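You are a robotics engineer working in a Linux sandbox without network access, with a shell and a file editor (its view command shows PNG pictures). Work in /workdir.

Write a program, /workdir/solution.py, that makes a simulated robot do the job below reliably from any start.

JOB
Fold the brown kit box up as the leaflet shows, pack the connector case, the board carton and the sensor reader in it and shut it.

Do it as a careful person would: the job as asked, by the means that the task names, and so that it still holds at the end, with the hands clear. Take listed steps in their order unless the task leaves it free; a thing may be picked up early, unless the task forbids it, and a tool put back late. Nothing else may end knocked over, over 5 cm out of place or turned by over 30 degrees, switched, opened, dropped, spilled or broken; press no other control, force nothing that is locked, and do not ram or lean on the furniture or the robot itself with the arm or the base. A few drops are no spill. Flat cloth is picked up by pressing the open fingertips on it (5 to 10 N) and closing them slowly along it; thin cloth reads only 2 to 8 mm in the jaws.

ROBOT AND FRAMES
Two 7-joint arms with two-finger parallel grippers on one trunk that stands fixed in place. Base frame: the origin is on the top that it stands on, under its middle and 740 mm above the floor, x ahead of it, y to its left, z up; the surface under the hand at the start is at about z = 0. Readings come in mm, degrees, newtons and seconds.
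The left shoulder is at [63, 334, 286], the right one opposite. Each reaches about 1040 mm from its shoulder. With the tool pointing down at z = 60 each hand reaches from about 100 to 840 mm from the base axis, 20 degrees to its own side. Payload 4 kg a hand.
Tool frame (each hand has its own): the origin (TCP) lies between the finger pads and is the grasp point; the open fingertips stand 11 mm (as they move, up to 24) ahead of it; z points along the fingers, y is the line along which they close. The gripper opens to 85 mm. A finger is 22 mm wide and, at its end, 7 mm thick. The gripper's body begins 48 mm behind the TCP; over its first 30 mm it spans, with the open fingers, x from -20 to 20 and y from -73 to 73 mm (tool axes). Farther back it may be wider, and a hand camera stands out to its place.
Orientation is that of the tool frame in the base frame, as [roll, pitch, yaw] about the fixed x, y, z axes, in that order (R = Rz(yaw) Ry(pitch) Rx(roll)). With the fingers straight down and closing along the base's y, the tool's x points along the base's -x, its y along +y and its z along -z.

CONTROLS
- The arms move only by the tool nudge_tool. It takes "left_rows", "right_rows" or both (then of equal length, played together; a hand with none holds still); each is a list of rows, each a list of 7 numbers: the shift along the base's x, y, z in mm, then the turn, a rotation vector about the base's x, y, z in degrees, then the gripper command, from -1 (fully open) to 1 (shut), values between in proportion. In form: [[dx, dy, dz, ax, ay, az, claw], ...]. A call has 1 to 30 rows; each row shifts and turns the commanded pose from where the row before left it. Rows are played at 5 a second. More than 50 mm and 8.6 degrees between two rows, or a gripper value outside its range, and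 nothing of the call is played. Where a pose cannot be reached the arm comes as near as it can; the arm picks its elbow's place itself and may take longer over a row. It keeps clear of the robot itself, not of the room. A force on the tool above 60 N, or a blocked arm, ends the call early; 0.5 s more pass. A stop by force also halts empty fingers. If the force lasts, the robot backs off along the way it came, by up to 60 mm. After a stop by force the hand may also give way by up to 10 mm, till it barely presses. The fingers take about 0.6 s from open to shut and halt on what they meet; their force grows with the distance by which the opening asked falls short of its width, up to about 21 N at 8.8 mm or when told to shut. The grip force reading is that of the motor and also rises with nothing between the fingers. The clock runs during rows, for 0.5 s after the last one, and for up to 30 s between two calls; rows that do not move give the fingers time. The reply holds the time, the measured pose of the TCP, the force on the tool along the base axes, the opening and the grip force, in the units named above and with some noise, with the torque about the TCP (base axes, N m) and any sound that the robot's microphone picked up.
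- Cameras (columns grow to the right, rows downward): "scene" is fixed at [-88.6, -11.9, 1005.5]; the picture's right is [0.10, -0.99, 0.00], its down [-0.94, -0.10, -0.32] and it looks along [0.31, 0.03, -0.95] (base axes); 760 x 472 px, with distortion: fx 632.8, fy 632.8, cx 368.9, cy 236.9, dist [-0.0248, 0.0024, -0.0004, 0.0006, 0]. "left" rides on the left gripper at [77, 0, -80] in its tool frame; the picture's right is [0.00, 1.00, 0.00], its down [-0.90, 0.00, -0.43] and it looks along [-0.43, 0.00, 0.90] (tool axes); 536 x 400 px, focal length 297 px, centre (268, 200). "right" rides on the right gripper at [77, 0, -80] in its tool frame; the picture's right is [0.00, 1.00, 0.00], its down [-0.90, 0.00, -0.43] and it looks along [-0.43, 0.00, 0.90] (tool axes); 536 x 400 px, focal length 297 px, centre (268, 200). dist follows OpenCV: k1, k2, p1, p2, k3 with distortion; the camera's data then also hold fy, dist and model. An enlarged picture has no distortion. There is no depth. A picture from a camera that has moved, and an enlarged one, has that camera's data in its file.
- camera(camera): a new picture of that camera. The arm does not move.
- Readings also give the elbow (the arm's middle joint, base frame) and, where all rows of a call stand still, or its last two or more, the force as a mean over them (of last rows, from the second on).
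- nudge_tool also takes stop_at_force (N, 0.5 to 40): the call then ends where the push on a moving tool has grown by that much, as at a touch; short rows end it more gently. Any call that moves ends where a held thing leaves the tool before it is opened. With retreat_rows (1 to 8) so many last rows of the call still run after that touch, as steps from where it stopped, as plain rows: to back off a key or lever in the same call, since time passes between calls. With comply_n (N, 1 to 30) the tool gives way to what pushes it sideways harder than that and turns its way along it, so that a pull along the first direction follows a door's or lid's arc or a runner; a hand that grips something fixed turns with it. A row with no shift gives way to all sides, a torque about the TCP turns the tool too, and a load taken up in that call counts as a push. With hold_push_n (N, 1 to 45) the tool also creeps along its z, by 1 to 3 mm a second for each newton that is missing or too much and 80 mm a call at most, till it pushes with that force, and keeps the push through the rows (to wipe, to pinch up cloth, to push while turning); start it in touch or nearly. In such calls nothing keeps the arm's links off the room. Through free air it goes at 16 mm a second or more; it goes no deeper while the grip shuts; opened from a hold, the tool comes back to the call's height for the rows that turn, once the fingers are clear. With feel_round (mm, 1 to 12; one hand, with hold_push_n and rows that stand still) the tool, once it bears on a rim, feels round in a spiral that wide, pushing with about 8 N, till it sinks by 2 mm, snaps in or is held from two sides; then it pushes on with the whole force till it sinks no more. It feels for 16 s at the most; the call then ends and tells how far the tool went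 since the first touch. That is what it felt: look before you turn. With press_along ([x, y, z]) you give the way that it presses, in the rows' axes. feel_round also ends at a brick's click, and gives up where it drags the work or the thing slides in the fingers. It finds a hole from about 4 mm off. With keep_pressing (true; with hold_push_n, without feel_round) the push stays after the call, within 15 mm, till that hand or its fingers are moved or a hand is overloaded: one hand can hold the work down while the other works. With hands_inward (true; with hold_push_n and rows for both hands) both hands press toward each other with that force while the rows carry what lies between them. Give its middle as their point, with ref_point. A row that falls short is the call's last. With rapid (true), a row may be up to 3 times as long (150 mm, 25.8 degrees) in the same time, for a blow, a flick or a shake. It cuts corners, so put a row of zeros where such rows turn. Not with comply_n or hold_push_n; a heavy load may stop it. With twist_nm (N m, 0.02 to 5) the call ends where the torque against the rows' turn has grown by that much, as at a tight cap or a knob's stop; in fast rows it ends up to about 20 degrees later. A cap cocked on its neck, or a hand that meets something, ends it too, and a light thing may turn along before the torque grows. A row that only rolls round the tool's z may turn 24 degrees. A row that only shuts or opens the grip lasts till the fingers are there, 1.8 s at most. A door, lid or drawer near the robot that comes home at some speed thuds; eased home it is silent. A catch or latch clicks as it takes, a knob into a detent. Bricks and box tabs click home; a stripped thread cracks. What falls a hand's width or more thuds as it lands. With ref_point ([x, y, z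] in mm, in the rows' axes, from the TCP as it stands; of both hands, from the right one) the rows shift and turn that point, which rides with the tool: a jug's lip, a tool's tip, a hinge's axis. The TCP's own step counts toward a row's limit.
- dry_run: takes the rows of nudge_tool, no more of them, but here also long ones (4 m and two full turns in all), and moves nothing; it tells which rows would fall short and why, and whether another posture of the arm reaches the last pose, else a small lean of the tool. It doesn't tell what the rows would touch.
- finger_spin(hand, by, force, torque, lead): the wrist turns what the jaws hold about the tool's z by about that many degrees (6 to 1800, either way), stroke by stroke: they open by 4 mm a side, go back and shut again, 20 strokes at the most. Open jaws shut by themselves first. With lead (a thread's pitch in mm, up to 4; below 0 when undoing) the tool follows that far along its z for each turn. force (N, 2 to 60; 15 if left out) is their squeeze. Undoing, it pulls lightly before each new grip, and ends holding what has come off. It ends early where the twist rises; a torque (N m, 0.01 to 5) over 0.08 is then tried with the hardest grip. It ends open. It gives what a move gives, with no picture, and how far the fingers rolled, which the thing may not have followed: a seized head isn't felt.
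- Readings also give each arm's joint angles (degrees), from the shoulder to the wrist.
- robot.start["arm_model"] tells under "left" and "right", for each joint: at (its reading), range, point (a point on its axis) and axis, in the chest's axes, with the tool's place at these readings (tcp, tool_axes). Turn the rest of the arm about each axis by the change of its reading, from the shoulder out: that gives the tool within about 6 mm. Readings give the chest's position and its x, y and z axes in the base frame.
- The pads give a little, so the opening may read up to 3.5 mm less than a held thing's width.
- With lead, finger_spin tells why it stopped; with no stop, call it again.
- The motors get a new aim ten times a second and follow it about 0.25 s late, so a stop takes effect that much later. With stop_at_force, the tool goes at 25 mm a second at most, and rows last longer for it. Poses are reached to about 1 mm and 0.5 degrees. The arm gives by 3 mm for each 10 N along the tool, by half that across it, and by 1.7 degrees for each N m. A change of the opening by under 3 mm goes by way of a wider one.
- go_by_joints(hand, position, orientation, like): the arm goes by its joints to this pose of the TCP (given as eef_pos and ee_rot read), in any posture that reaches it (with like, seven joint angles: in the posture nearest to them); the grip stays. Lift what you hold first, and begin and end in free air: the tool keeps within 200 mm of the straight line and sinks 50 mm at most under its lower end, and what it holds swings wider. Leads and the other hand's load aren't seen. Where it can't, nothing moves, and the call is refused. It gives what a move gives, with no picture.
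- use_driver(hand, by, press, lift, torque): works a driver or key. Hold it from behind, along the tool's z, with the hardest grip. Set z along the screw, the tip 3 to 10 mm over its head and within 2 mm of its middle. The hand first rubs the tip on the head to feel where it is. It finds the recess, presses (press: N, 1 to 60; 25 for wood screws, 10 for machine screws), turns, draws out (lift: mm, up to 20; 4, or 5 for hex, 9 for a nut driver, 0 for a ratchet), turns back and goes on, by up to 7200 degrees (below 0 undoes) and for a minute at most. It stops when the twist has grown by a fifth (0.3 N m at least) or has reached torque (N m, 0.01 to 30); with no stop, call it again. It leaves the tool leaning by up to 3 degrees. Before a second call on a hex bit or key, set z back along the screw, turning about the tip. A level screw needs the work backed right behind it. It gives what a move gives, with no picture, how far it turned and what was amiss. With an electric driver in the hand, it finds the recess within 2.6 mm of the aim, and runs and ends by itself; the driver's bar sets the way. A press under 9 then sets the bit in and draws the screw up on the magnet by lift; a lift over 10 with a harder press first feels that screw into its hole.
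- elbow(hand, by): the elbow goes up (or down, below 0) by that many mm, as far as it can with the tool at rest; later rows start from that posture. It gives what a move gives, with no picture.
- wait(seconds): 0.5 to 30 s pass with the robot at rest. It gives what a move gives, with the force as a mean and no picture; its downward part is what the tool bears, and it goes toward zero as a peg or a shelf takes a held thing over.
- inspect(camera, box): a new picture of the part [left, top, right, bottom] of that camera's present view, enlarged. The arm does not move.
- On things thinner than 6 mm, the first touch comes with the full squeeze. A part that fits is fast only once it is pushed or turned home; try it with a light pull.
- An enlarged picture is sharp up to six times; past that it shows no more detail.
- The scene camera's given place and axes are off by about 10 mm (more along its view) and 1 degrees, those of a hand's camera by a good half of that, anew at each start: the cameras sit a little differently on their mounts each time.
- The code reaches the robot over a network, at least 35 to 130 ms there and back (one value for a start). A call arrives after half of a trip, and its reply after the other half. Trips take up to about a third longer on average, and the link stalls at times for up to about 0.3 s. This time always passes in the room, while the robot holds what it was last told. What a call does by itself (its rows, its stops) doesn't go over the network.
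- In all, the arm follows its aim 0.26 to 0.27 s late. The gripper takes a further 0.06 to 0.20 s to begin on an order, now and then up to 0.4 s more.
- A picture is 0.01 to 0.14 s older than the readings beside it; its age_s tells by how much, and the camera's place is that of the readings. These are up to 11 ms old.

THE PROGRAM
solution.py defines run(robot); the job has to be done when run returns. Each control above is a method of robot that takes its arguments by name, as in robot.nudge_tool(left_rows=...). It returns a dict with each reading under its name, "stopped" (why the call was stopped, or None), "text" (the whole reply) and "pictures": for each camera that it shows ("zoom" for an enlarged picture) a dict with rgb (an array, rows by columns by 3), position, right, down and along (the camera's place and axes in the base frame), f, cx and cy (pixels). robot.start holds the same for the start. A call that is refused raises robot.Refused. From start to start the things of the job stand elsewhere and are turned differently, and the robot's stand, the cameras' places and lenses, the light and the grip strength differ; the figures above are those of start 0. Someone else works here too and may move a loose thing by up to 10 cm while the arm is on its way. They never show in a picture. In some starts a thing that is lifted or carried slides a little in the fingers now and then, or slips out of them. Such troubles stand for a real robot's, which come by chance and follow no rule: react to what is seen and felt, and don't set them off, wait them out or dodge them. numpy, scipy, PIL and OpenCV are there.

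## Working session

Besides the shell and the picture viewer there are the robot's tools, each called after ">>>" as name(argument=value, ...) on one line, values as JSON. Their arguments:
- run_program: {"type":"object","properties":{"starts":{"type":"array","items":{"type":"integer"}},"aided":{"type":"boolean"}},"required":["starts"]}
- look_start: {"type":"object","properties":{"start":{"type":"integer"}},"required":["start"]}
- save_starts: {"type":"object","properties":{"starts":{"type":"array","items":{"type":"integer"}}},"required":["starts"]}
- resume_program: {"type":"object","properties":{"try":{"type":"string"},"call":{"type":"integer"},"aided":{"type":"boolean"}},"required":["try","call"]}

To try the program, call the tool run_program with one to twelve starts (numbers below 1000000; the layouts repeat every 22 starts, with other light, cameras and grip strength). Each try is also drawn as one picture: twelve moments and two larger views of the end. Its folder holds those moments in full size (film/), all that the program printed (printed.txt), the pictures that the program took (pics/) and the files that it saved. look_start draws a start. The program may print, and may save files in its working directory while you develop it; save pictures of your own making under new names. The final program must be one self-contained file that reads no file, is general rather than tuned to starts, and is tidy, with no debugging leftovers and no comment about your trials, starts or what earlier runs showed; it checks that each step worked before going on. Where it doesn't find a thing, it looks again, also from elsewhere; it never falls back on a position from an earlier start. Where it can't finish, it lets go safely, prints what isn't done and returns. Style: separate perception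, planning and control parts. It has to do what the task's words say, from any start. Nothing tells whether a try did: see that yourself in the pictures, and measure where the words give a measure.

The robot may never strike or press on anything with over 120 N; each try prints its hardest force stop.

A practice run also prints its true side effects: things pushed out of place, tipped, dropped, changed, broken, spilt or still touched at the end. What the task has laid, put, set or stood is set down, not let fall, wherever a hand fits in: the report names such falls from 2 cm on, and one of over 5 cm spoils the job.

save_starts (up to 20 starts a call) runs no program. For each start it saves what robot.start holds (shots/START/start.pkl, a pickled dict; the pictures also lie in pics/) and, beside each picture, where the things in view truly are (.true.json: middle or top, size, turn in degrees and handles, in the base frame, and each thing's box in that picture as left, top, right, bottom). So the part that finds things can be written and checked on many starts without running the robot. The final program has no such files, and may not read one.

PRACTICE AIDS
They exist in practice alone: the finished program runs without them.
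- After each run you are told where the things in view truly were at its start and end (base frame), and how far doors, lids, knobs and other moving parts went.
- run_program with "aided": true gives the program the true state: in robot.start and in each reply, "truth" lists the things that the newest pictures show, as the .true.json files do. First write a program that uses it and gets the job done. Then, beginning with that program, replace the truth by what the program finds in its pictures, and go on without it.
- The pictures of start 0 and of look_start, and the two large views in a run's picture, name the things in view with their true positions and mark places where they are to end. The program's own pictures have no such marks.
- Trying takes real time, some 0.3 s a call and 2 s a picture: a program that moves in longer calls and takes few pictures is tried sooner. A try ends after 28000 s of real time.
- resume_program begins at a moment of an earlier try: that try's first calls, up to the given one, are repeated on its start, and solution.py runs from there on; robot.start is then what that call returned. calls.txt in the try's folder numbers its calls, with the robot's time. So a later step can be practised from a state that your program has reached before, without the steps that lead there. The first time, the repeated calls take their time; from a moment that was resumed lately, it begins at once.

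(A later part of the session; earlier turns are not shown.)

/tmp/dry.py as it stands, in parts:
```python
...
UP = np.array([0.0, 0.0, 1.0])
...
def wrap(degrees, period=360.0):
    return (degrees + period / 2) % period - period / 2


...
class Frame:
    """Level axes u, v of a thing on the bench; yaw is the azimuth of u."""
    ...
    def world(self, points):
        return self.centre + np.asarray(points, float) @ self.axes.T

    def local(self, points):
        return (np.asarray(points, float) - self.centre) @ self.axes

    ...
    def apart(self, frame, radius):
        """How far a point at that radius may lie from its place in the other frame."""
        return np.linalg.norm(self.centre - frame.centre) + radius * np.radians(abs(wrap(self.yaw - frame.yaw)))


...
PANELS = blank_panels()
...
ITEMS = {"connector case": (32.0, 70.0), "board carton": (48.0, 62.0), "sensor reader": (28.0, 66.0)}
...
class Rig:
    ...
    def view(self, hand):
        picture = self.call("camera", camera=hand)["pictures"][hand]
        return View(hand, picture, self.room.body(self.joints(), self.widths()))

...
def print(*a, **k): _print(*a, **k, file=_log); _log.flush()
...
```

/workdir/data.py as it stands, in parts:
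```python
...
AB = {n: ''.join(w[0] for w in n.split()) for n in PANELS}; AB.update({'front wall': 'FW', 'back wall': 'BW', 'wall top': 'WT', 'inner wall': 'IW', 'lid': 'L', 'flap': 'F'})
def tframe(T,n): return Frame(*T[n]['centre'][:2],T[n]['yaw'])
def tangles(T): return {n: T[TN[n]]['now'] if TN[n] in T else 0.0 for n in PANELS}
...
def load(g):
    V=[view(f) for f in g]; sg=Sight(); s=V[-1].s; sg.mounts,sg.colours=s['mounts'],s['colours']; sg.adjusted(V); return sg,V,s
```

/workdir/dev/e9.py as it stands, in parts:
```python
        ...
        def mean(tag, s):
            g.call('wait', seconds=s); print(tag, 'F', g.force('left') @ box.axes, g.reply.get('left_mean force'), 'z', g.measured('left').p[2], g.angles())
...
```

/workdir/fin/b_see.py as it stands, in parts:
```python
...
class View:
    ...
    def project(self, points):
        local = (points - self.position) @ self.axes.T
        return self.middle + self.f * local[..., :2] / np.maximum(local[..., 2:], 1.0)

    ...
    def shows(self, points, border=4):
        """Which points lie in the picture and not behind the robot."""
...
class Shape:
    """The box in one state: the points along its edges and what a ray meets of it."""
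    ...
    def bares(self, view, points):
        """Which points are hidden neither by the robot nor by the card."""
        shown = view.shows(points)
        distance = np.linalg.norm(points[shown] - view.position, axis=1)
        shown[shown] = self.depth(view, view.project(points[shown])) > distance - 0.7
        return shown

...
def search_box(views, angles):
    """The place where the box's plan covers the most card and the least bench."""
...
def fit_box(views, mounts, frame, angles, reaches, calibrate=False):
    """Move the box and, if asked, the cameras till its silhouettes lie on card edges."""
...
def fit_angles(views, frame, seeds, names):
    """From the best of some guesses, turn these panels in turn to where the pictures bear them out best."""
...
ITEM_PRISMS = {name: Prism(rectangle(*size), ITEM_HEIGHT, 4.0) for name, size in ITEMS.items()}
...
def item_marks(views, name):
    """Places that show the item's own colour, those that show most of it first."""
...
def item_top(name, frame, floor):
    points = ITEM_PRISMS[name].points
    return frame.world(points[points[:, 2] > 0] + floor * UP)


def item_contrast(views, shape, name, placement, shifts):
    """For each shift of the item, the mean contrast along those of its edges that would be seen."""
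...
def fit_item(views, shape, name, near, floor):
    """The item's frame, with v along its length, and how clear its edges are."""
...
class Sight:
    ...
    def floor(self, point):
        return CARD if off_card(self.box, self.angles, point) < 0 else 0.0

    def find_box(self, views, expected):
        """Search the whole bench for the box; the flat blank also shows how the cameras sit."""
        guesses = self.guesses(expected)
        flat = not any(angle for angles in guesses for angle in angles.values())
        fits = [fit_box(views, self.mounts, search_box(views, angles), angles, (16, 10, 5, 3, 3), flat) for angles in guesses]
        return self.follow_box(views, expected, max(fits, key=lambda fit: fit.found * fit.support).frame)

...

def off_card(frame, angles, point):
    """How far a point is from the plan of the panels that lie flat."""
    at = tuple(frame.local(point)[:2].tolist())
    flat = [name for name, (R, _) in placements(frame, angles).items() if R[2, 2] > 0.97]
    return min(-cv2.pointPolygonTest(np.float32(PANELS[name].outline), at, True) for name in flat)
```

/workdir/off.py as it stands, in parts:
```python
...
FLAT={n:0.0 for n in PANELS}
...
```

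```bash
cd /workdir && cat fin/g_job.py fin/x_dev.py fin/y_aided.py; cat data.py; cat mkfin.sh dry.sh
```

```text
# --------------------------------------------------------------------------
# The job
# --------------------------------------------------------------------------

SURVEY = [((180, 180), 8), ((-90, 90), 0), ((0, 0), 0)]  # the camera side of each hand, and their lean
BASE_MIDDLE, LID_MIDDLE = (0, 0, 0), (0, 120, 0)


class Job:
    def __init__(self, robot):
        self.room, self.sight = Room(robot.start), Sight()
        self.rig = Rig(robot, self.room)
        self.packed, self.failed_grips = [], []

    # Looking

    def views(self, hands):
        return self.sight.adjusted([self.rig.view(hand) for hand in hands])

    def survey(self):
        views = []
        for cams, lean in SURVEY:
            self.rig.fly({hand: Pose(np.array([250.0, y, 290.0]), tool_axes(cam, (lean, 0)), FULL_OPENING)
                          for hand, y, cam in zip(HANDS, (170, -110), cams)}, lowest=260)
            views += [self.rig.view(hand) for hand in HANDS]
        self.sight.survey(self.sight.adjusted(views))
        leaflet, _ = find_leaflet(views)
        self.room.leaflet = Frame(*leaflet.world((-3, 0, 0))[:2], leaflet.yaw)
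        self.room.bench_end = find_bench_end(views) or self.room.bench_end

    def look(self, target, changed=()):
        """Look at a point in the base frame with both hands."""
        rig = self.rig
        rig.fly({hand: lookout(self.room, hand, rig.aim[hand], target) for hand in HANDS})
        self.sight.follow(self.views(HANDS), changed)
        self.room.box = Shape(self.sight.box, self.sight.angles).points

    def confirm(self, hands):
        if self.sight.has_moved(self.views(hands)):
            raise Fault("the box has been moved")

    def folder(self):
        return Folder(self.rig, self.sight.box, self.sight.angles, self.confirm)

    # Trying

    def withdraw(self):
        """Let go, low down, of whatever a hand holds, and lift both hands."""
        rig = self.rig
        for hand in HANDS:
            pose = rig.measured(hand)
            if pose.w > rig.aim[hand].w + 3:
                rig.lower(hand, rig.aim[hand]._replace(p=pose.p * [1, 1, 0] + [0, 0, 30]), min(pose.w + 12, FULL_OPENING))
        low = [hand for hand in HANDS if rig.aim[hand].p[2] < 150]
        if low:
            rig.lift(*low, by=50)

    def achieve(self, what, done, action, tries=4):
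        """Repeat an action, which ends with a look, till what is seen is as it should be."""
        for _ in range(tries):
            if done():
                return
            action()
        if not done():
            raise Fault(what)

    def attempt(self, motion, *arguments):
        try:
            motion(*arguments)
        except Fault as fault:
            print("Trying again:", fault)
            self.withdraw()
            return False
        return True

    # The items

    def obstacles(self, name):
        sight = self.sight
        return np.vstack([box_spheres(sight.box, sight.angles)] + [
            item_spheres(each, frame) for each, frame in sight.items.items() if each != name and frame])

    def carry(self, name, goals, hands, cams):
        """Move an item to one of the goals, if there is a way, after a last look from above it."""
        rig, sight = self.rig, self.sight
        start = Stage(sight.items[name], sight.floor(sight.items[name].centre))
        options = grip_options(self.room, name, start, goals, hands, cams, self.failed_grips)
        plan = plan_move(self.room, name, start, options, sight.box, self.obstacles(name))
        if plan is None:
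            return False
        grip, stages = plan

        def motion():
            above = raised(holding(grip, stages[0], approach_opening(grip)), 70)
            rig.fly({grip.hand: above, other(grip.hand): RESTS[other(grip.hand)]}, grip.spare)
            sight.follow_item(self.views([grip.hand]), name)
            frame = sight.items[name]
            if frame is None or not alike(frame, stages[0].frame, 10, 10):
                raise Fault(f"the {name} has been moved")
            frame = Frame(*frame.centre[:2], stages[0].frame.yaw + wrap(frame.yaw - stages[0].frame.yaw, 180))
            move_item(rig, grip, [stage._replace(frame=frame) for stage in stages[:2]] + stages[2:])
            sight.items[name] = stages[-1].frame
            sight.follow_item(self.views([grip.hand]), name)
        if not self.attempt(motion):
            self.failed_grips.append(grip)
        return True

    def park(self, name, way=(), own_side=False):
        frame = self.sight.items[name]
        hands = [nearer_hand(frame)] if own_side else HANDS
        places = [Stage(place, 0.0) for place in free_parking(self.room, name, FOLDING_PLACE, way, self.obstacles(name))
                  if nearer_hand(place) in hands and not alike(place, frame, 15, 15)]
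        return self.carry(name, places, hands, (90, -90, 0, 180))

    def hindering(self, way):
        return [name for name, frame in self.sight.items.items() if name not in self.packed
                and min(spare_room(FOLDING_PLACE, way, point) for point in item_spheres(name, frame)[::3, :3]) < 6]

    def line_up(self, way):
        """While the blank is flat, lay the items where they are easy to pack from, the farthest first."""
        for name in sorted(ITEMS, key=lambda name: -np.linalg.norm(self.sight.items[name].centre)):
            if not any(alike(self.sight.items[name], place, 30, 90) for place in PARKING[:3]):
                self.park(name, way, own_side=True)

    def clear(self, way=()):
        """Move the items that lie where the blank or the fingers have to go."""
        def action():
            if not any(self.park(name, way) for name in self.hindering(way)):
                raise Fault("an item is in the way and out of reach")
        self.achieve("an item is in the way", lambda: not self.hindering(way), action, 8)

    def is_packed(self, name):
        return alike(self.sight.items[name], slot(self.sight.box, name), 12, 15)

    def pack(self, name):
        def action():
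            cams = (0, 180) if name == "sensor reader" else (90, -90)  # the last one goes between the others, held by its ends
            if not (self.carry(name, [Stage(slot(self.sight.box, name), CARD)], HANDS, cams) or self.park(name)):
                raise Fault(f"the {name} is out of reach")
            self.look(self.sight.box.centre)
        self.achieve(f"the {name} is not packed", lambda: self.is_packed(name), action, 6)
        self.packed.append(name)

    # The box

    def bring(self, place):
        """Slide the box to a working place: by its wings while they are flat, later by its front wall."""
        def action():
            if self.sight.angles["inner wall"] > 60:
                self.attempt(self.folder().drag, place)
            else:
                carry = plan_carry(self.room, self.sight.box, place)
                self.clear([self.sight.box] + carry.frames)
                self.attempt(self.folder().slide, carry)
            self.look(place.world((0, 45, 0)))
        self.achieve("the box is not at its working place", lambda: self.sight.box.apart(place, 100) < 14, action)

    def fold(self, least, place, target, skill, *arguments):
        """Use a skill till each of some panels stands at its least angle."""
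        def action():
            self.bring(place)
            self.clear()
            self.attempt(skill, self.folder(), *arguments)
            self.look(self.sight.box.world(target), least)
        self.achieve(f"not folded: {', '.join(least)}",
                     lambda: all(self.sight.angles[name] >= angle for name, angle in least.items()), action)

    def do(self):
        rig = self.rig
        rig.go({hand: pose._replace(p=np.array([min(pose.p[0], x), pose.p[1], max(pose.p[2], 290)]))
                for (hand, pose), x in zip(rig.aim.items(), (400, 290))})
        self.survey()
        self.line_up([self.sight.box] + plan_carry(self.room, self.sight.box, FOLDING_PLACE).frames)
        for side in ("far side", "near side"):
            self.fold({side: 80}, FOLDING_PLACE, BASE_MIDDLE, Folder.crease, side)
        for ear in EARS:
            self.fold({ear: 72}, FOLDING_PLACE, BASE_MIDDLE, Folder.ear, ear)
        for side in ("far side", "near side"):
            self.fold({side: 85}, FOLDING_PLACE, BASE_MIDDLE, Folder.stand, side)
        self.fold({"front wall": 82, "inner wall": 75}, FOLDING_PLACE, BASE_MIDDLE, Folder.roll_front)
        for name, angle in (("far wing", 84), ("flap", 35), ("near wing", 84)):
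            self.fold({name: angle}, PACKING_PLACE, LID_MIDDLE, Folder.crease, name)
        self.fold({"back wall": 28}, PACKING_PLACE, BASE_MIDDLE, Folder.back_wall)
        for name in ITEMS:
            self.pack(name)
        self.fold({"back wall": 80, "lid": 85}, PACKING_PLACE, BASE_MIDDLE, Folder.shut)


def run(robot):
    job = Job(robot)
    try:
        job.do()
    except Fault as fault:
        print("Not done:", fault)
        job.withdraw()


# ---- dev only ----
import os, sys, time, pickle, traceback
np.set_printoptions(precision=1, suppress=True, linewidth=200)
REAL = '/runs/' in os.getcwd()
_log = open('log.txt', 'w') if REAL else sys.stdout
_print = print
def print(*a, **k): _print(*a, **k, file=_log); _log.flush()
T0 = time.time(); I = lambda a: ' '.join('%d' % round(x) for x in a)
TN = {n: 'brown kit box ' + n.replace('far', 'right').replace('near', 'left').replace('wing', 'lid wing').replace('flap', 'lid flap') for n in PANELS}
AB = {n: ''.join(w[0] for w in n.split()) for n in PANELS}; AB.update({'front wall': 'FW', 'back wall': 'BW', 'wall top': 'WT', 'inner wall': 'IW', 'lid': 'L', 'flap': 'F'})
class D: truth = {}; n = 0; tag = ''; job = None; last = {}; worst = {}
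def note(r):
    for t in r.get('truth') or []: D.truth[t['name']] = dict(t, n=D.n)
def tframe(name): t = D.truth[name]; return Frame(*t['centre'][:2], t['yaw'])
def tangles(): return {n: D.truth[TN[n]]['now'] if TN[n] in D.truth else 0.0 for n in PANELS}
def changes():
    if 'brown kit box' not in D.truth: return ''
    now = {AB[n]: '%d' % round(a) for n, a in tangles().items()}
    for k, n in (('box', 'brown kit box'), *((n[:4], n) for n in ITEMS)):
        if n in D.truth: t = D.truth[n]; now[k] = '(%s y%d%s)' % (I(t['centre']), t['yaw'], ' t%d' % t['tilt'] if t['tilt'] else '')
    s = ' '.join('%s=%s' % kv for kv in now.items() if D.last.get(kv[0], '0') != kv[1]); D.last = now; return s
def why(room, rows, q, widths):
    q = dict(q); B = {h: room.arms[h].spheres(q[h], widths[h]) for h in HANDS}; worst = (1e9,); ws = (1e9,)
    def g(n, a, b):
        d = np.linalg.norm(a[:, None, :3] - b[None, :, :3], axis=2) - a[:, 3:] - b[:, 3]; k = np.unravel_index(d.argmin(), d.shape)
        return (round(d.min()), n, int(k[0]), int(k[1]))
    for i in range(len(next(iter(rows.values())))):
        for h, P in rows.items():
            a = room.arms[h]; q[h] = a.follow(q[h], P[i])
            if q[h] is None: return (-99, 'noik', h), (-99,)
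            B[h] = a.spheres(q[h], P[i].w); s = np.minimum(q[h] - a.limits[:, 0], a.limits[:, 1] - q[h]); ws = min(ws, (round(s.min()), h[0] + 'j%d' % (s.argmin() + 1)))
            worst = min(worst, g(h[0] + '-post', B[h], room.post), g(h[0] + '-col', B[h][:-13], a.column), g(h[0] + '-ocol', B[h], room.arms[other(h)].column),
                        (round((room.off_leaflet(B[h][:, :3]) - B[h][:, 3]).min()), h[0] + '-leaf'), (round(room.clearance(h, B[h])) + .5, h[0] + '-lamp'))
        worst = min(worst, g('l-r', B['left'], B['right']))
    return worst, ws
def site():
    return next(('%s:%d' % (f.name, f.lineno) for f in traceback.extract_stack()[::-1] if f.name not in
                 ('site', 'call', '_c', '_p', 'play', 'go', 'lift', 'press', 'swing', 'fly', 'view', 'views', '<listcomp>', 'hover', 'lower', '_v')), '')
_call, _play, _view = Rig.call, Rig.play, Rig.view
def _c(s, name, **k):
    r = _call(s, name, **k); D.n += 1; note(r)
    if not REAL or name == 'camera': return r
    known = ('time', 'left_', 'right_', 'chest', 'stops so far', 'right joints', 'left joints', 'hardest')
    extra = [l[:150].split('; the commanded')[0] for l in r['text'].split('\n') if l and not l.startswith(known)]
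    F = ['%s F%s w%.0f z%.1f' % (h[0], I(s.force(h)), s.reply[h + '_width'], s.measured(h).p[2] - finger_length(s.measured(h).w)) for h in HANDS if np.linalg.norm(s.force(h)) > 2.5 or h + '_rows' in k]
    print('  #%d t%.0f %s%s' % (D.n, r['time'], site(), ' J' if name == 'go_by_joints' else ''), *F, changes(), *extra)
    return r
def _p(s, rows, **o):
    c, k = why(s.room, rows, s.joints(), s.widths())
    if c[0] < 1 or k[0] < 0.5: print('  !', D.tag, site(), *c, '|', *k)
    _play(s, rows, **o)
def _v(s, hand):
    if not REAL: s.call('camera', camera=hand); return None
    r = s.call('camera', camera=hand); p = r['pictures'][hand]; sg = D.job.sight
    pickle.dump(dict(pic=p, cam=hand, tag=D.tag, site=site(), n=D.n, q=s.joints(), pose={h: tuple(s.measured(h)) for h in HANDS}, truth=dict(D.truth),
                     mounts=sg.mounts, colours=sg.colours, angles=dict(sg.angles), box=sg.box and (*sg.box.centre[:2], sg.box.yaw)), open('shot%03d.pkl' % D.n, 'wb'))
    return View(hand, p, s.room.body(s.joints(), s.widths()))
Rig.call, Rig.play, Rig.view = _c, _p, _v
_attempt, _init = Job.attempt, Job.__init__
def _a(s, motion, *a):
    D.tag = motion.__name__ + ''.join(' ' + x for x in a if isinstance(x, str))
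    print('>', D.tag, '#%d t%.0f real %.0f' % (D.n, s.rig.reply['time'], time.time() - T0)) if REAL else 0; ok = _attempt(s, motion, *a)
    if not REAL and ok: s.rig.robot.effect(motion, a, s)
    return ok
def _i(s, robot):
    if 'arm_model' not in robot.start: robot.start['arm_model'] = pickle.load(open('/workdir/shots/6/start.pkl', 'rb'))['arm_model']
    _init(s, robot); D.job = s; note(robot.start)
Job.attempt, Job.__init__ = _a, _i
_move = move_item
def move_item(rig, grip, stages):
    print('  move', *grip, 'z%d n%d' % (max(x.z for x in stages), len(stages)), I(stages[0].frame.centre[:2]), '>', I(stages[-1].frame.centre[:2])); _move(rig, grip, stages)
    if not REAL: rig.robot.moved(stages)
def use_truth(s, *a):
    s.box, s.angles = tframe('brown kit box'), tangles()
    s.items.update({n: tframe(n) for n in ITEMS if n in D.truth})
Sight.follow = use_truth
Sight.follow_item = lambda s, views, name: s.items.update({name: tframe(name)})
Sight.has_moved = lambda s, views: s.box.apart(tframe('brown kit box'), 100) > 6
if not REAL:
    Sight.adjusted = lambda s, v: v; Sight.survey = use_truth
    def find_leaflet(v): t = D.truth['box leaflet']; return Frame(*(np.array(t['centre']) - 93.5 * heading(t['yaw'] + 90))[:2], t['yaw'] + 90), 1
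    def find_bench_end(v): return D.job.rig.robot.end
_run = run
def run(robot):
    try: _run(robot)
    except Exception: print(traceback.format_exc()[-900:])
    print('END #%d t%.0f real %.0f' % (D.n, D.job.rig.reply['time'], time.time() - T0), *(['%s=%d' % (AB[n], round(a)) for n, a in tangles().items()] if REAL else []))
"""groups of shots with truth"""
from off import *
TN = {n: 'brown kit box ' + n.replace('far', 'right').replace('near', 'left').replace('wing', 'lid wing').replace('flap', 'lid flap') for n in PANELS}
AB = {n: ''.join(w[0] for w in n.split()) for n in PANELS}; AB.update({'front wall': 'FW', 'back wall': 'BW', 'wall top': 'WT', 'inner wall': 'IW', 'lid': 'L', 'flap': 'F'})
def tframe(T,n): return Frame(*T[n]['centre'][:2],T[n]['yaw'])
def tangles(T): return {n: T[TN[n]]['now'] if TN[n] in T else 0.0 for n in PANELS}
def groups(run, site):
    out=[]; last=None
    for f in sorted(glob.glob(f'runs/{run}/shot*.pkl')):
        d=pickle.load(open(f,'rb'))
        if d['site'].startswith(site):
            if last==d['n']-1: out[-1].append(f)
            else: out.append([f])
            last=d['n']
    return out
def load(g):
    V=[view(f) for f in g]; sg=Sight(); s=V[-1].s; sg.mounts,sg.colours=s['mounts'],s['colours']; sg.adjusted(V); return sg,V,s
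#!/bin/bash
# mkfin.sh [extra pieces]: OUT=file overrides solution.py
cd /workdir/fin; O=${OUT:-/workdir/solution.py}; cat [a-g]_*.py "$@" > $O; python3 -c "import ast;ast.parse(open('$O').read())"
#!/bin/bash
cd /workdir; OUT=/tmp/dry.py ./mkfin.sh x_dev.py y_aided.py || exit; export OMP_NUM_THREADS=1 OPENBLAS_NUM_THREADS=1
A=("$@"); H=$(( (${#A[@]}+1)/2 ))
python3 fake.py "${A[@]:0:$H}" > /tmp/a.txt 2>&1 & python3 fake.py "${A[@]:$H}" > /tmp/b.txt 2>&1; wait
cat /tmp/a.txt /tmp/b.txt | grep -v " do:1" | sed 's/^ *//; s/\.0 / /; s/move left/L/; s/move right/R/; s/Trying again: //; s/ real.*//' | uniq | paste -sd';' | sed 's/;=====/\n==/g' | cut -c1-${W:-600}
```

```bash
cd /workdir && cat off.py; echo ------; cat fake.py; echo -----; cat sec.sh ex.sh; ls runs | tail -15; ls runs/053_start6 | head -80 | paste -sd' '
```

```text
"""offline helpers"""
import pickle,glob,json,time,sys,os,numpy as np,cv2
np.set_printoptions(precision=1,suppress=True,linewidth=200)
G={}; exec(compile(''.join(open('/workdir/fin/'+f).read() for f in sorted(os.listdir('/workdir/fin')) if f[0] in 'abcd' and f.endswith('.py')),'fin','exec'),G); globals().update({k:v for k,v in G.items() if not k.startswith('__')})
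from lay import things
st=pickle.load(open('/workdir/shots/6/start.pkl','rb'))
ROOM=Room(st); ARMS=ROOM.arms
def view(f):
    s=pickle.load(open(f,'rb')); body=np.vstack([ARMS[h].spheres(s['q'][h],s['pose'][h][2]) for h in HANDS]+[ARMS[h].column for h in HANDS]+[ROOM.post])
    v=View(s['cam'],s['pic'],body); v.s=s; return v
FLAT={n:0.0 for n in PANELS}
def draw(v,shape,scale=2):
    im=cv2.resize(np.clip(v.rgb[...,::-1],0,255).astype(np.uint8),None,fx=scale,fy=scale,interpolation=cv2.INTER_CUBIC)
    i,p,n=shape.silhouette(v)
    for a in p: cv2.circle(im,tuple(np.int32(a*scale*16-8).tolist()),16,(0,0,255),-1,shift=4)
    return im
------
"""kinematic dry run: python3 fake.py LAYOUT..."""
import sys,pickle,json,numpy as np,os
from scipy.spatial.transform import Rotation
from lay import things
class Fake:
    class Refused(Exception): pass
    def __init__(s,n):
        st=pickle.load(open(f'/workdir/shots/{n}/start.pkl','rb')); s.T=things(n)
        for k in G['PANELS']:
            if k!='base': s.T[G['TN'][k]]={'name':G['TN'][k],'now':0.}
        s.arms={h:G['Arm'](st['arm_model'][h],np.array(st['chest position'])) for h in G['HANDS']}
        s.q={h:np.array(st[h+'_joint angles']) for h in s.arms}; s.t=0; s.end=float(os.environ.get('END',510 if n in(1,4,16,18) else 410))
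        s.cmd={h:G['Pose'](*s.arms[h].forward(s.q[h])[:2],85.) for h in s.arms}
        s.start=dict(st,truth=list(s.T.values()))
    def reply(s):
        r={'time':s.t,'stopped':None,'text':'','pictures':{},'truth':list(s.T.values())}
        fr=sys._getframe(); names={}
        while fr: names[fr.f_code.co_name]=fr.f_locals; fr=fr.f_back
        for h,c in s.cmd.items():
            F=np.zeros(3); p=c.p; w=c.w
            if 'crease' in names and 'engage' not in names and h==names['crease']['hand']: F=20*names['crease']['out']; p=p+(6*names['crease']['out'] if 'missing' not in names['crease'] else 0)
            if 'slide' in names and 'hover' not in names: F=names['slide']['self'].box.axes[:,0]*(6 if h=='right' else -6)
            if 'drag' in names and w<1 and 'hover' not in names and 'fly' not in names: w=9
            if 'move_item' in names and h==names['move_item']['grip'].hand: w=max(w,names['move_item']['grip'].width-1.5)
            r.update({h+'_eef_pos':p,h+'_ee_rot':Rotation.from_matrix(c.R).as_euler('xyz',degrees=True),h+'_width':w,h+'_ft_force':F,h+'_joint angles':s.q[h]})
        return r
    def nudge_tool(s,left_rows=None,right_rows=None,**k):
        for h,rows in(('left',left_rows),('right',right_rows)):
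            for r in rows or []:
                assert np.linalg.norm(r[:3])<=50 and np.linalg.norm(r[3:6])<=8.6
                c=s.cmd[h]; s.cmd[h]=G['Pose'](c.p+r[:3],G['turn'](r[3:6])@c.R,(1-r[6])*42.5)
                q=s.arms[h].follow(s.q[h],s.cmd[h],40)
                if q is not None: s.q[h]=q
        s.t+=0.65+0.2*len(left_rows or right_rows); return s.reply()
    def go_by_joints(s,hand,position,orientation,like):
        s.t+=1+np.abs(s.q[hand]-like).max()/20
        s.q[hand]=np.array(like); s.cmd[hand]=G['Pose'](np.array(position),Rotation.from_euler('xyz',orientation,degrees=True).as_matrix(),s.cmd[hand].w); return s.reply()
    def camera(s,**k): return s.reply()
    inspect=wait=camera
    def put(s,name,f): s.T[name].update(centre=[*f.centre[:2],2],yaw=f.yaw)
    def moved(s,stages):
        n=min(G['ITEMS'],key=lambda n:np.linalg.norm(np.array(s.T[n]['centre'][:2])-stages[0].frame.centre[:2])); s.put(n,stages[-1].frame)
    def effect(s,m,a,job):
        n=m.__name__; A={}
        if n=='slide': s.put('brown kit box',a[0].frames[-1])
        if n=='drag': s.put('brown kit box',a[0])
        if n=='crease': A={a[1]:50 if a[1]=='flap' else 88}
        if n=='ear': A={a[1]:83,a[1].split()[0]+' side':79}
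        if n=='stand': A={a[1]:88}
        if n=='roll_front': A={'front wall':90,'wall top':85,'inner wall':95}
        if n=='back_wall': A={'back wall':41,'lid':3}
        if n=='shut': A={'back wall':87,'lid':91,'flap':86}
        for k,v in A.items(): s.T[G['TN'][k]]['now']=v
for n in sys.argv[1:]:
    print('=====',n); G={}; exec(compile(open('/tmp/dry.py').read(),'dry.py','exec'),G)
    G['run'](Fake(int(n)))
-----
#!/bin/bash
# sec.sh RUN START TAG [n-th] : the log of one attempt
awk -v tag="$3" -v nth="${4:-1}" '/^> /{on=0; if (index($0,"> " tag)==1) {c++; if (c==nth) on=1}} on' runs/$1_start$2/log.txt | sed 's/^ *//; s/ t[0-9]* / /; s/ [a-z_]*:1\([0-9]*\)/ :\1/' | cut -c1-${W:-170}
#!/bin/bash
d=${2:-$(ls -d runs/* | tail -1)}; tail -n ${1:-30} $d/log.txt | sed 's/^ *//; s/ t[0-9]* [a-z_]*:[0-9]*//' | sed "${S:-s/x/x/}" | cut -c1-${W:-150}
052_start16
052_start17
052_start2
052_start5
052_start9
053_start0
053_start1
053_start17
053_start6
053_start7
053_start9
054_start0
055_start0
056_start0
057_start0
calls.txt film film.png log.txt pics printed.txt shot005.pkl shot006.pkl shot010.pkl shot011.pkl shot015.pkl shot016.pkl shot020.pkl shot028.pkl shot032.pkl shot041.pkl shot049.pkl shot053.pkl shot054.pkl shot065.pkl shot066.pkl shot070.pkl shot071.pkl shot088.pkl shot089.pkl shot093.pkl shot094.pkl shot108.pkl shot109.pkl shot113.pkl shot114.pkl shot126.pkl shot127.pkl shot131.pkl shot132.pkl shot144.pkl shot145.pkl shot149.pkl shot150.pkl shot162.pkl shot163.pkl shot167.pkl shot168.pkl shot180.pkl shot181.pkl shot183.pkl shot184.pkl shot192.pkl shot193.pkl shot197.pkl shot198.pkl shot209.pkl shot210.pkl shot214.pkl shot215.pkl shot237.pkl shot238.pkl shot242.pkl shot251.pkl shot252.pkl shot256.pkl shot257.pkl shot274.pkl shot275.pkl shot279.pkl shot280.pkl shot292.pkl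 shot293.pkl shot297.pkl shot298.pkl shot313.pkl shot314.pkl shot318.pkl shot319.pkl shot334.pkl shot335.pkl shot339.pkl shot347.pkl shot352.pkl shot353.pkl
```

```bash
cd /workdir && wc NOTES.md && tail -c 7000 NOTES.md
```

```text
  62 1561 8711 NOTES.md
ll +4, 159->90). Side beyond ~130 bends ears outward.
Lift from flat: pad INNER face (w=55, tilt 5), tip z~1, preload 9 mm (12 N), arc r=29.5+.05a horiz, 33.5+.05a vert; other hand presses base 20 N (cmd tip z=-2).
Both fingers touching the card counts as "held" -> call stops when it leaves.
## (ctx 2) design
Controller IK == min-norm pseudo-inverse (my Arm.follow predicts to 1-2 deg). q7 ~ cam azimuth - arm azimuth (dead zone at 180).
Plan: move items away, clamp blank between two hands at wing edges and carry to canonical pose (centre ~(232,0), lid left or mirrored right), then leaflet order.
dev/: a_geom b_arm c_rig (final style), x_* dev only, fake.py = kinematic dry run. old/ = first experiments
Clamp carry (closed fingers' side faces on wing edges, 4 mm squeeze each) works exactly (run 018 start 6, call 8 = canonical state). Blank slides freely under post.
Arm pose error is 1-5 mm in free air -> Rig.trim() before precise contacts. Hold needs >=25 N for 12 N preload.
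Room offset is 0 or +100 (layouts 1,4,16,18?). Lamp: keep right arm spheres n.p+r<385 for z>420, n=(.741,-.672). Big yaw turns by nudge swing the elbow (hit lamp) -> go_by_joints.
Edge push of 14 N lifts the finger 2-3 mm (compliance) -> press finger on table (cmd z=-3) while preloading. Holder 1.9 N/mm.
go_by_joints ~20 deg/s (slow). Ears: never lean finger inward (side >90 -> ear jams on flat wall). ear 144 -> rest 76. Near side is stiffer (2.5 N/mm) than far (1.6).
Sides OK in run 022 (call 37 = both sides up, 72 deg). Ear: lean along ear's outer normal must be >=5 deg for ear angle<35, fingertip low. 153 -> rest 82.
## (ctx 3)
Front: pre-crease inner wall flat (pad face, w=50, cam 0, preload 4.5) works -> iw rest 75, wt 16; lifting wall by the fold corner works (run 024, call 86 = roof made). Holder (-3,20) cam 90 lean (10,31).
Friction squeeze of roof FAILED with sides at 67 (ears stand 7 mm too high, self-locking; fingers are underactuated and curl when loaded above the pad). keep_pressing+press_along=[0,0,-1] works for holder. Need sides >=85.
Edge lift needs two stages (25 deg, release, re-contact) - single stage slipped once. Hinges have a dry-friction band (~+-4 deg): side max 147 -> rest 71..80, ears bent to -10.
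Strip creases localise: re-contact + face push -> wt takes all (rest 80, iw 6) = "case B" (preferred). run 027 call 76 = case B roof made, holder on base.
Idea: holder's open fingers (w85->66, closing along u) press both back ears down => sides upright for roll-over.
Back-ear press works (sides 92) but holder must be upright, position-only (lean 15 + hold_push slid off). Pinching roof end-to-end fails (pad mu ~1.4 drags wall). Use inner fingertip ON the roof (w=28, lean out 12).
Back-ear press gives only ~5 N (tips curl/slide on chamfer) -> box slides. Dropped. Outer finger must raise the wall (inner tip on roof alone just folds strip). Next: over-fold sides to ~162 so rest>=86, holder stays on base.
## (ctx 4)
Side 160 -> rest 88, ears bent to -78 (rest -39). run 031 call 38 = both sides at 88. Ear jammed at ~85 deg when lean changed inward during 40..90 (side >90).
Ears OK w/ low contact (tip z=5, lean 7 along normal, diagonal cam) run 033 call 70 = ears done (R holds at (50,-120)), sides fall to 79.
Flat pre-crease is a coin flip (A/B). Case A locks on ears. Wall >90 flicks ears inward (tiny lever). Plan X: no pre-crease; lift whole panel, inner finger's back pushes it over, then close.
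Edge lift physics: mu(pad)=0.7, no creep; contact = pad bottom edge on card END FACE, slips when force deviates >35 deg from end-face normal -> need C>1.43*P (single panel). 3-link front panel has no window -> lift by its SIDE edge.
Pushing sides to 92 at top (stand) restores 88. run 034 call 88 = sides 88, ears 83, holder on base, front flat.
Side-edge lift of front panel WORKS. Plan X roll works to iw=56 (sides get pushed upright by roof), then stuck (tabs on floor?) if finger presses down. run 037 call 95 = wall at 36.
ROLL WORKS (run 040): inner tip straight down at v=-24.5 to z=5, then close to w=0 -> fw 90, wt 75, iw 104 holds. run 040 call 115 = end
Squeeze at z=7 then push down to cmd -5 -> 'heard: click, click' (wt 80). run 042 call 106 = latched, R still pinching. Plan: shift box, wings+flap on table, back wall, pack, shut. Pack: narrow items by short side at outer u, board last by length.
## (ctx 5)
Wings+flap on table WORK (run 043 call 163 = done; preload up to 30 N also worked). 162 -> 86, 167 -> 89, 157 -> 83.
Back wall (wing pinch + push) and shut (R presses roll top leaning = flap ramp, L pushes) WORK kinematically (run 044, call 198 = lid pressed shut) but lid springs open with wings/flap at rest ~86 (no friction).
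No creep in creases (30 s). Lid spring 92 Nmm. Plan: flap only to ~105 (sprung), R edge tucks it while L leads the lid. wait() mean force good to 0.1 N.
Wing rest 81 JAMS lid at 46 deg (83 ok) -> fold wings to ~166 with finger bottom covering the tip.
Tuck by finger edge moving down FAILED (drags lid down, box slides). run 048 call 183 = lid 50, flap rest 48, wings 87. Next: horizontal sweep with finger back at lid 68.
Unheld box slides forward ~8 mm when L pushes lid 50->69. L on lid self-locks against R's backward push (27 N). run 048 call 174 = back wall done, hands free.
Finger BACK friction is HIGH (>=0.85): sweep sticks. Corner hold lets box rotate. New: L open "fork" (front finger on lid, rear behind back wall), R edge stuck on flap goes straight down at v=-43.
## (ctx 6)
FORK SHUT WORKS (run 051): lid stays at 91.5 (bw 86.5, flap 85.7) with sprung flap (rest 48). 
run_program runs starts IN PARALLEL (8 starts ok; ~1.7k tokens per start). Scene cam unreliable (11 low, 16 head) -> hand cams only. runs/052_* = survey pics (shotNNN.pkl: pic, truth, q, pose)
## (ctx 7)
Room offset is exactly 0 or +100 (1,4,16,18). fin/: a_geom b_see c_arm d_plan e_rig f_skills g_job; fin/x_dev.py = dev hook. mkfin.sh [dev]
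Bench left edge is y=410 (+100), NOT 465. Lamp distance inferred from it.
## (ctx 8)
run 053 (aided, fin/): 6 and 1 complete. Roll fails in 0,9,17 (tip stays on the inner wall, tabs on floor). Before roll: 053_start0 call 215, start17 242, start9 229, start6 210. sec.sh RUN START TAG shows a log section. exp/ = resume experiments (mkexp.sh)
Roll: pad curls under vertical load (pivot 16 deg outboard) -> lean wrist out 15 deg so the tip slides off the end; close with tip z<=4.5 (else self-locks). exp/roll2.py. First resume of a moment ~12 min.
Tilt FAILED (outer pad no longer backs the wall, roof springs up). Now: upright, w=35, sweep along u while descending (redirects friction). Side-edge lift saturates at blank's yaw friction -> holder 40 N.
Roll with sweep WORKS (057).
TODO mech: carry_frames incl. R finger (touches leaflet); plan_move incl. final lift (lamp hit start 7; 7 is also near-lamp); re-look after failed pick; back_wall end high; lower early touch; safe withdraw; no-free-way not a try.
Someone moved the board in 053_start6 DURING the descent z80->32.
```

```bash
cd /workdir && cp -r fin fin_ctx8 && python3 - <<'EOF'
import re
p='fin/b_see.py'; s=open(p).read()
a=s.index('    def find_box(self, views, expected):'); b=s.index('def off_card(')
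s=s[:a]+'''    def guesses(self, outcomes):
        """The angles that the box may have after a step with one of these outcomes, or with none."""
        return [{**self.angles, **outcome} for outcome in outcomes] + [self.angles]

    def find_box(self, views, outcomes):
        """Search the whole bench for the box; the flat blank also shows how the cameras sit."""
        guesses = self.guesses(outcomes)
        flat = not any(angle for angles in guesses for angle in angles.values())
        fits = [fit_box(views, self.mounts, search_box(views, angles), angles, (16, 10, 5, 3, 3), flat) for angles in guesses]
        return self.follow_box(views, outcomes, max(fits, key=lambda fit: fit.found * fit.support).frame)

    def follow_box(self, views, outcomes, near):
        """Measure the box near a place, and the panels that were worked on; tell whether it is there."""
        guesses = self.guesses(outcomes)
        fit = max((fit_box(views, self.mounts, near, angles, (14, 8, 4, 3)) for angles in guesses),
                  key=lambda fit: fit.found * fit.support)
        angles = fit_angles(views, fit.frame, guesses, [name for name in PANELS if any(name in each for each in outcomes)])
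        fit = fit_box(views, self.mounts, fit.frame, angles, (4, 3))
        if fit.support < 0.65 or fit.found < 50:
            return False
        self.box, self.angles = fit.frame, angles
        return True

    def has_moved(self, views):
        fit = fit_box(views, self.mounts, self.box, self.angles, (8, 4))
        return fit.support < 0.5 or fit.found > 40 and fit.frame.apart(self.box, 100) > 6

    def measure_item(self, views, name, near):
        """The frame of an item that lies about there, or None."""
        frame, contrast = fit_item(views, Shape(self.box, self.angles), name, near, self.floor(near))
        return frame if contrast > 0.3 else None

    def follow_item(self, views, name):
        """Measure an item if it is in full view; forget its place if that is in full view and empty."""
        shape, known = Shape(self.box, self.angles), self.items[name]

        def in_view(frame):
            return max(shape.bares(view, item_top(name, frame, self.floor(frame.centre))).mean() for view in views) > 0.7
        for mark in item_marks(views, name)[:3]:
            frame = self.measure_item([view for view in views if view.shows(mark[None], 12)[0]], name, mark)
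            if frame and in_view(frame):
                self.items[name] = frame
                return
            if known and np.linalg.norm((mark - known.centre)[:2]) < 40:
                return
        if known and in_view(known):
            self.items[name] = None

    def follow_items(self, views):
        """Tell whether the place of every item is known."""
        for name in ITEMS:
            self.follow_item(views, name)
        return all(self.items.values())


'''+s[b:]
open(p,'w').write(s)
EOF
cat > t_look.py <<'EOF'
from data import *
import sys
def outcomes(tag):
    w=tag.split()
    if w[0]=='crease':
        n=' '.join(w[1:])
        if n.endswith('side'): return [{n:88,f'{w[1]} front ear':-39,f'{w[1]} back ear':-39}]
        return [{n:54 if n=='flap' else 88}]
    if w[0]=='ear': return [{' '.join(w[1:]):82,w[1]+' side':82}]
    if w[0]=='stand': return [{' '.join(w[1:]):88}]
    F=('front wall','wall top','inner wall')
    if w[0]=='roll_front': return [{**dict(zip(F,(89,80,99))),'far side':89,'near side':89,'far front ear':90,'near front ear':90}]+[dict(zip(F,a)) for a in((51,57,33),(36,1,1),(60,27,16))]
    if w[0]=='back_wall': return [{'back wall':41,'lid':0}]
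    if w[0]=='shut': return [dict(zip(('back wall','lid','flap'),a)) for a in((87,91,88),(45,35,55))]
    return []
def ferr(f,t,per=360): return 'None' if f is None else '%.1f/%.1f'%(np.linalg.norm((f.centre-t.centre)[:2]),wrap(f.yaw-t.yaw,per))
for run in sys.argv[1:]:
    print('==',run); angles=dict(FLAT); items=None
    files=sorted(glob.glob(f'runs/{run}/shot*.pkl')); G_=[]; last=None
    for f in files:
        d=pickle.load(open(f,'rb'))
        if last==(d['n']-1): G_[-1].append(f)
        else: G_.append([f])
        last=d['n']
    for g in G_:
        sg,V,s=load(g) if pickle.load(open(g[0],'rb'))['colours'] else (None,None,None)
        if sg is None: continue
        T=s['truth']; tb=tframe(T,'brown kit box'); ta=tangles(T); sg.angles=dict(angles); t0=time.time()
        sg.box=Frame(*s['box']); sg.items={n:tframe(T,n) for n in ITEMS}
        if s['site'].startswith('look'):
            o=outcomes(s['tag']); near=sg.box if sg.box.apart(tb,100)<20 else Frame(*(tb.centre[:2]+[3,-2]),tb.yaw+1)
            ok=sg.follow_box(V,o,near); angles=dict(sg.angles); t1=time.time()
            before=dict(sg.items); sg.follow_items(V)
            print(s['n'],s['tag'],'OK' if ok else 'LOST',ferr(sg.box,tb),' '.join('%s %d/%d'%(AB[n],angles[n],ta[n]) for n in PANELS if any(n in x for x in o)),'|',*[('-' if sg.items[n] is before[n] else ferr(sg.items[n],tframe(T,n),180)) for n in ITEMS],'%.0f+%.0fs'%(t1-t0,time.time()-t1))
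        elif s['site'].startswith('confirm'):
            sg.box=tb; fit=fit_box(V,sg.mounts,tb,sg.angles,(8,4))
            if sg.has_moved(V) or fit.support<0.7 or fit.frame.apart(tb,100)>3.5: print('   confirm',s['n'],s['tag'],sg.has_moved(V),fit.found,'%.2f %.1f'%(fit.support,fit.frame.apart(tb,100)))
        else:
            before=dict(sg.items); sg.box=tb; sg.follow_items(V)
            print('   item',s['n'],*[('-' if sg.items[n] is before[n] else ferr(sg.items[n],tframe(T,n),180)) for n in ITEMS])
EOF
export OMP_NUM_THREADS=1 OPENBLAS_NUM_THREADS=1; (python3 t_look.py 053_start6 > /tmp/a.txt 2>&1 & python3 t_look.py 053_start1 > /tmp/b.txt 2>&1; wait); cat /tmp/a.txt /tmp/b.txt
```

```text
== 053_start6
   item 20 - - 4.4/0.0
   item 28 - - 4.9/0.0
   item 32 3.2/-3.0 1.3/0.0 -
   item 41 1.4/0.0 - -
   item 49 2.1/0.0 0.7/0.0 -
66 slide OK 1.0/-0.6  | - - 1.8/0.0 1+2s
89 crease far side OK 0.8/0.4 fs 88/87 fbe -40/-39 ffe -39/-38 | - - 2.9/-1.0 5+2s
109 crease near side OK 0.9/0.5 ns 88/87 nbe -39/-39 nfe -39/-37 | - - 2.4/0.0 5+1s
127 ear far front ear OK 1.3/0.4 fs 80/80 ffe 85/84 | 0.6/0.0 0.7/2.0 0.9/0.0 3+6s
   confirm 132 ear near front ear False 90 0.60 3.3
145 ear near front ear OK 1.6/0.4 ns 80/79 nfe 87/82 | 0.6/0.0 0.9/3.0 - 3+2s
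   confirm 150 ear near back ear False 109 0.67 2.7
163 ear near back ear OK 1.7/0.3 ns 80/78 nbe 78/79 | 0.8/0.0 0.2/3.0 - 3+3s
181 ear far back ear OK 1.1/0.4 fs 80/78 fbe 85/85 | 1.2/0.0 3.2/3.0 1.8/-1.0 3+5s
193 stand far side OK 1.3/0.4 fs 88/86 | 0.5/0.0 0.1/3.0 5.1/-1.0 2+4s
   confirm 198 stand near side False 88 0.63 2.7
210 stand near side OK 1.3/0.4 ns 88/87 | 0.8/1.0 0.3/3.0 - 2+4s
238 roll_front OK 1.1/-0.2 FW 89/89 WT 75/80 IW 97/98 fs 92/89 ffe 90/89 ns 89/89 nfe 90/89 | - - 2.7/1.0 9+1s
252 drag OK 1.7/0.1  | - - 2.3/4.0 1+2s
275 crease far wing OK 1.0/0.3 fw 88/89 | - - - 2+1s
293 crease flap OK 1.2/0.4 F 57/56 | 1.3/1.0 3.0/1.0 - 2+4s
314 crease near wing OK 0.8/0.6 nw 88/88 | 1.1/1.0 2.8/0.0 - 2+3s
335 back_wall OK 0.7/0.5 BW 41/40 L 0/0 | - - 3.8/0.0 3+1s
   item 339 1.9/1.0 1.9/-1.0 -
   item 347 2.5/0.0 2.5/0.0 -
353 motion OK 1.2/0.5  | - - None 1+0s
   item 357 2.8/0.0 - -
   item 366 1.1/0.0 - -
372 motion OK 1.0/0.4  | 0.8/0.0 - 0.7/0.0 1+5s
   item 376 - 4.3/0.0 -
   item 385 7.0/0.0 0.3/0.0 2.4/0.0
391 motion OK 0.6/-0.5  | 0.7/1.0 0.5/0.0 0.8/-1.0 1+8s
   item 395 - - 4.3/-1.0
   item 403 0.3/0.0 0.3/0.0 6.6/-1.0
409 motion OK 1.1/-0.4  | 1.1/1.0 0.5/0.0 3.6/-1.0 1+8s
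   confirm 413 drag False 53 0.62 2.4
424 drag OK 1.7/-0.3  | 0.2/0.0 0.0/1.0 3.7/0.0 1+8s
   confirm 429 shut False 115 0.66 2.6
455 shut OK 1.2/0.5 BW 87/86 L 91/90 F 88/87 | - - - 4+0s
== 053_start1
   item 20 0.6/0.0 0.8/0.0 -
   item 28 3.1/-1.0 0.8/0.0 -
   item 32 1.4/-1.0 - -
   item 40 1.6/0.0 0.2/0.0 -
   item 44 - - 2.3/0.0
   item 52 - - 1.8/0.0
70 slide OK 0.2/-0.4  | - - 2.8/-2.0 1+1s
94 crease far side OK 0.4/-0.5 fs 85/86 fbe -39/-39 ffe -37/-38 | - - 2.5/-1.0 5+2s
113 crease near side OK 0.4/0.0 ns 88/87 nbe -40/-39 nfe -37/-38 | - - - 5+1s
131 ear far front ear OK 0.2/-0.0 fs 80/80 ffe 82/83 | 1.8/1.0 None 0.8/-1.0 3+3s
   confirm 136 ear near front ear False 97 0.64 2.3
149 ear near front ear OK 0.4/-0.1 ns 82/79 nfe 83/82 | 1.1/1.0 None - 3+2s
   confirm 154 ear near back ear False 107 0.68 1.0
167 ear near back ear OK 0.7/-0.0 ns 80/79 nbe 80/80 | 1.7/1.0 None - 3+2s
185 ear far back ear OK 0.4/-0.0 fs 75/75 fbe 82/81 | 2.0/1.0 None None 3+1s
202 stand far side OK 0.9/0.2 fs 87/85 | 1.9/1.0 None None 2+2s
   confirm 207 stand near side False 95 0.64 1.2
219 stand near side OK 0.8/0.1 ns 88/87 | 1.7/1.0 None - 2+3s
247 roll_front OK 1.1/-0.4 FW 7/6 WT 0/0 IW 0/0 fs 87/85 ffe 82/82 ns 88/87 nfe 81/82 | - - - 9+1s
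275 roll_front OK 1.0/-0.0 FW 89/89 WT 77/75 IW 99/102 fs 90/89 ffe 90/89 ns 90/90 nfe 94/89 | - - - 10+1s
289 drag OK 1.3/0.0  | - - - 1+1s
312 crease far wing OK 0.5/0.1 fw 88/89 | - - - 2+3s
333 crease flap OK 0.2/0.2 F 55/55 | 1.6/2.0 None - 2+2s
354 crease near wing OK 0.1/0.3 nw 90/89 | 1.4/2.0 4.5/1.0 - 2+5s
375 back_wall OK 0.9/-0.4 BW 41/40 L 0/0 | - - 3.1/-1.0 3+1s
   item 377 2.8/0.0 0.6/0.0 -
   item 386 1.0/0.0 - -
392 motion OK 1.2/0.5  | 2.5/0.0 - - 1+3s
   item 396 - 0.2/0.0 -
   item 405 2.0/0.0 1.2/0.0 -
411 motion OK 1.0/0.6  | 0.9/0.0 1.6/-1.0 - 1+7s
416 motion OK 1.0/0.5  | 0.9/0.0 1.4/-1.0 - 1+7s
421 motion OK 1.0/0.5  | 0.9/0.0 1.6/-1.0 - 1+7s
   item 426 - - 2.4/0.0
   item 434 3.5/0.0 1.4/0.0 4.2/1.0
440 motion OK 1.3/0.4  | 1.3/0.0 1.1/0.0 3.9/0.0 1+7s
456 drag OK 1.2/-0.3  | 1.2/0.0 1.0/0.0 5.3/1.0 1+8s
489 shut OK 0.8/-0.5 BW 87/86 L 91/90 F 88/87 | - - - 4+0s
```

```bash
cd /workdir && cat > t_item.py <<'EOF'
from data import *
import sys
ims=[]
for spec in sys.argv[1:]:
    run,n,k=spec.split(':'); name=list(ITEMS)[int(k)]
    sg,V,s=load([f'runs/{run}/shot{int(x):03d}.pkl' for x in n.split(',')]); T=s['truth']; sg.box=tframe(T,'brown kit box'); sg.angles=tangles(T); t=tframe(T,name)
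    marks=item_marks(V,name); m=marks[0] if marks else t.centre
    W=[v for v in V if v.shows(m[None],12)[0]] or V
    f,c=fit_item(W,Shape(sg.box,sg.angles),name,m,sg.floor(m)); ct=item_contrast(W,Shape(sg.box,sg.angles),name,(t.axes,t.centre+sg.floor(m)*UP),np.zeros((1,3)))
    print(spec,'mark',t.local(m)[:2],'fit',t.local(f.centre)[:2],'c %.2f true %.2f'%(c,ct[0]),T[name].get('size'),T[name]['centre'],len(W))
    v=max(W,key=lambda v:v.shows(item_top(name,t,0)).mean()); raw=np.asarray(v.s['pic']['rgb'])[...,::-1]; S=4
    im=cv2.resize(raw,None,fx=S,fy=S,interpolation=cv2.INTER_CUBIC)
    for fr,col in((t,(0,255,0)),(f,(0,0,255))):
        for p in v.project(fr.world(ITEM_PRISMS[name].points+sg.floor(m)*UP)): cv2.circle(im,tuple(np.int32(p*S).tolist()),2,col,-1)
    c=np.int32(v.project(t.centre+10*UP)*S); im=cv2.copyMakeBorder(im,400,400,400,400,0); ims.append(cv2.resize(im[max(c[1]+100,0):max(c[1]+100,0)+600,max(c[0]+100,0):max(c[0]+100,0)+600],(450,450)))
while len(ims)%3: ims.append(ims[0]*0)
cv2.imwrite('v/a.png',np.vstack([np.hstack(ims[i:i+3]) for i in range(0,len(ims),3)]))
EOF
python3 t_item.py 053_start6:20:2 053_start6:403:2 053_start6:385:0 053_start6:376:1 053_start1:130,131:1 053_start6:352,353:2
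```

```text
053_start6:20:2 mark [-8.6  3.7] fit [-0.8  4.3] c 0.55 true 0.39 [28.0, 66.0, 17.0] [267.0, -304.0, 9.0] 1
053_start6:403:2 mark [-7. -0.] fit [6.5 1.5] c 0.52 true 0.33 [28.0, 66.0, 17.0] [232.0, -93.0, 12.0] 1
053_start6:385:0 mark [0.8 7.5] fit [-3.5 -6. ] c 0.60 true 0.45 [32.0, 70.0, 17.0] [199.0, -94.0, 12.0] 1
053_start6:376:1 mark [-12.5  -1.5] fit [0.2 4.3] c 0.42 true 0.44 [48.0, 62.0, 17.0] [329.0, 331.0, 9.0] 1
053_start1:130,131:1 mark [0. 0.] fit [27.5  2.5] c 0.49 true 0.44 [48.0, 62.0, 17.0] [323.0, 355.0, 9.0] 1
053_start6:352,353:2 mark [0. 0.] fit [1. 1.] c 0.60 true 0.43 [28.0, 66.0, 17.0] [245.0, -244.0, 9.0] 1
```

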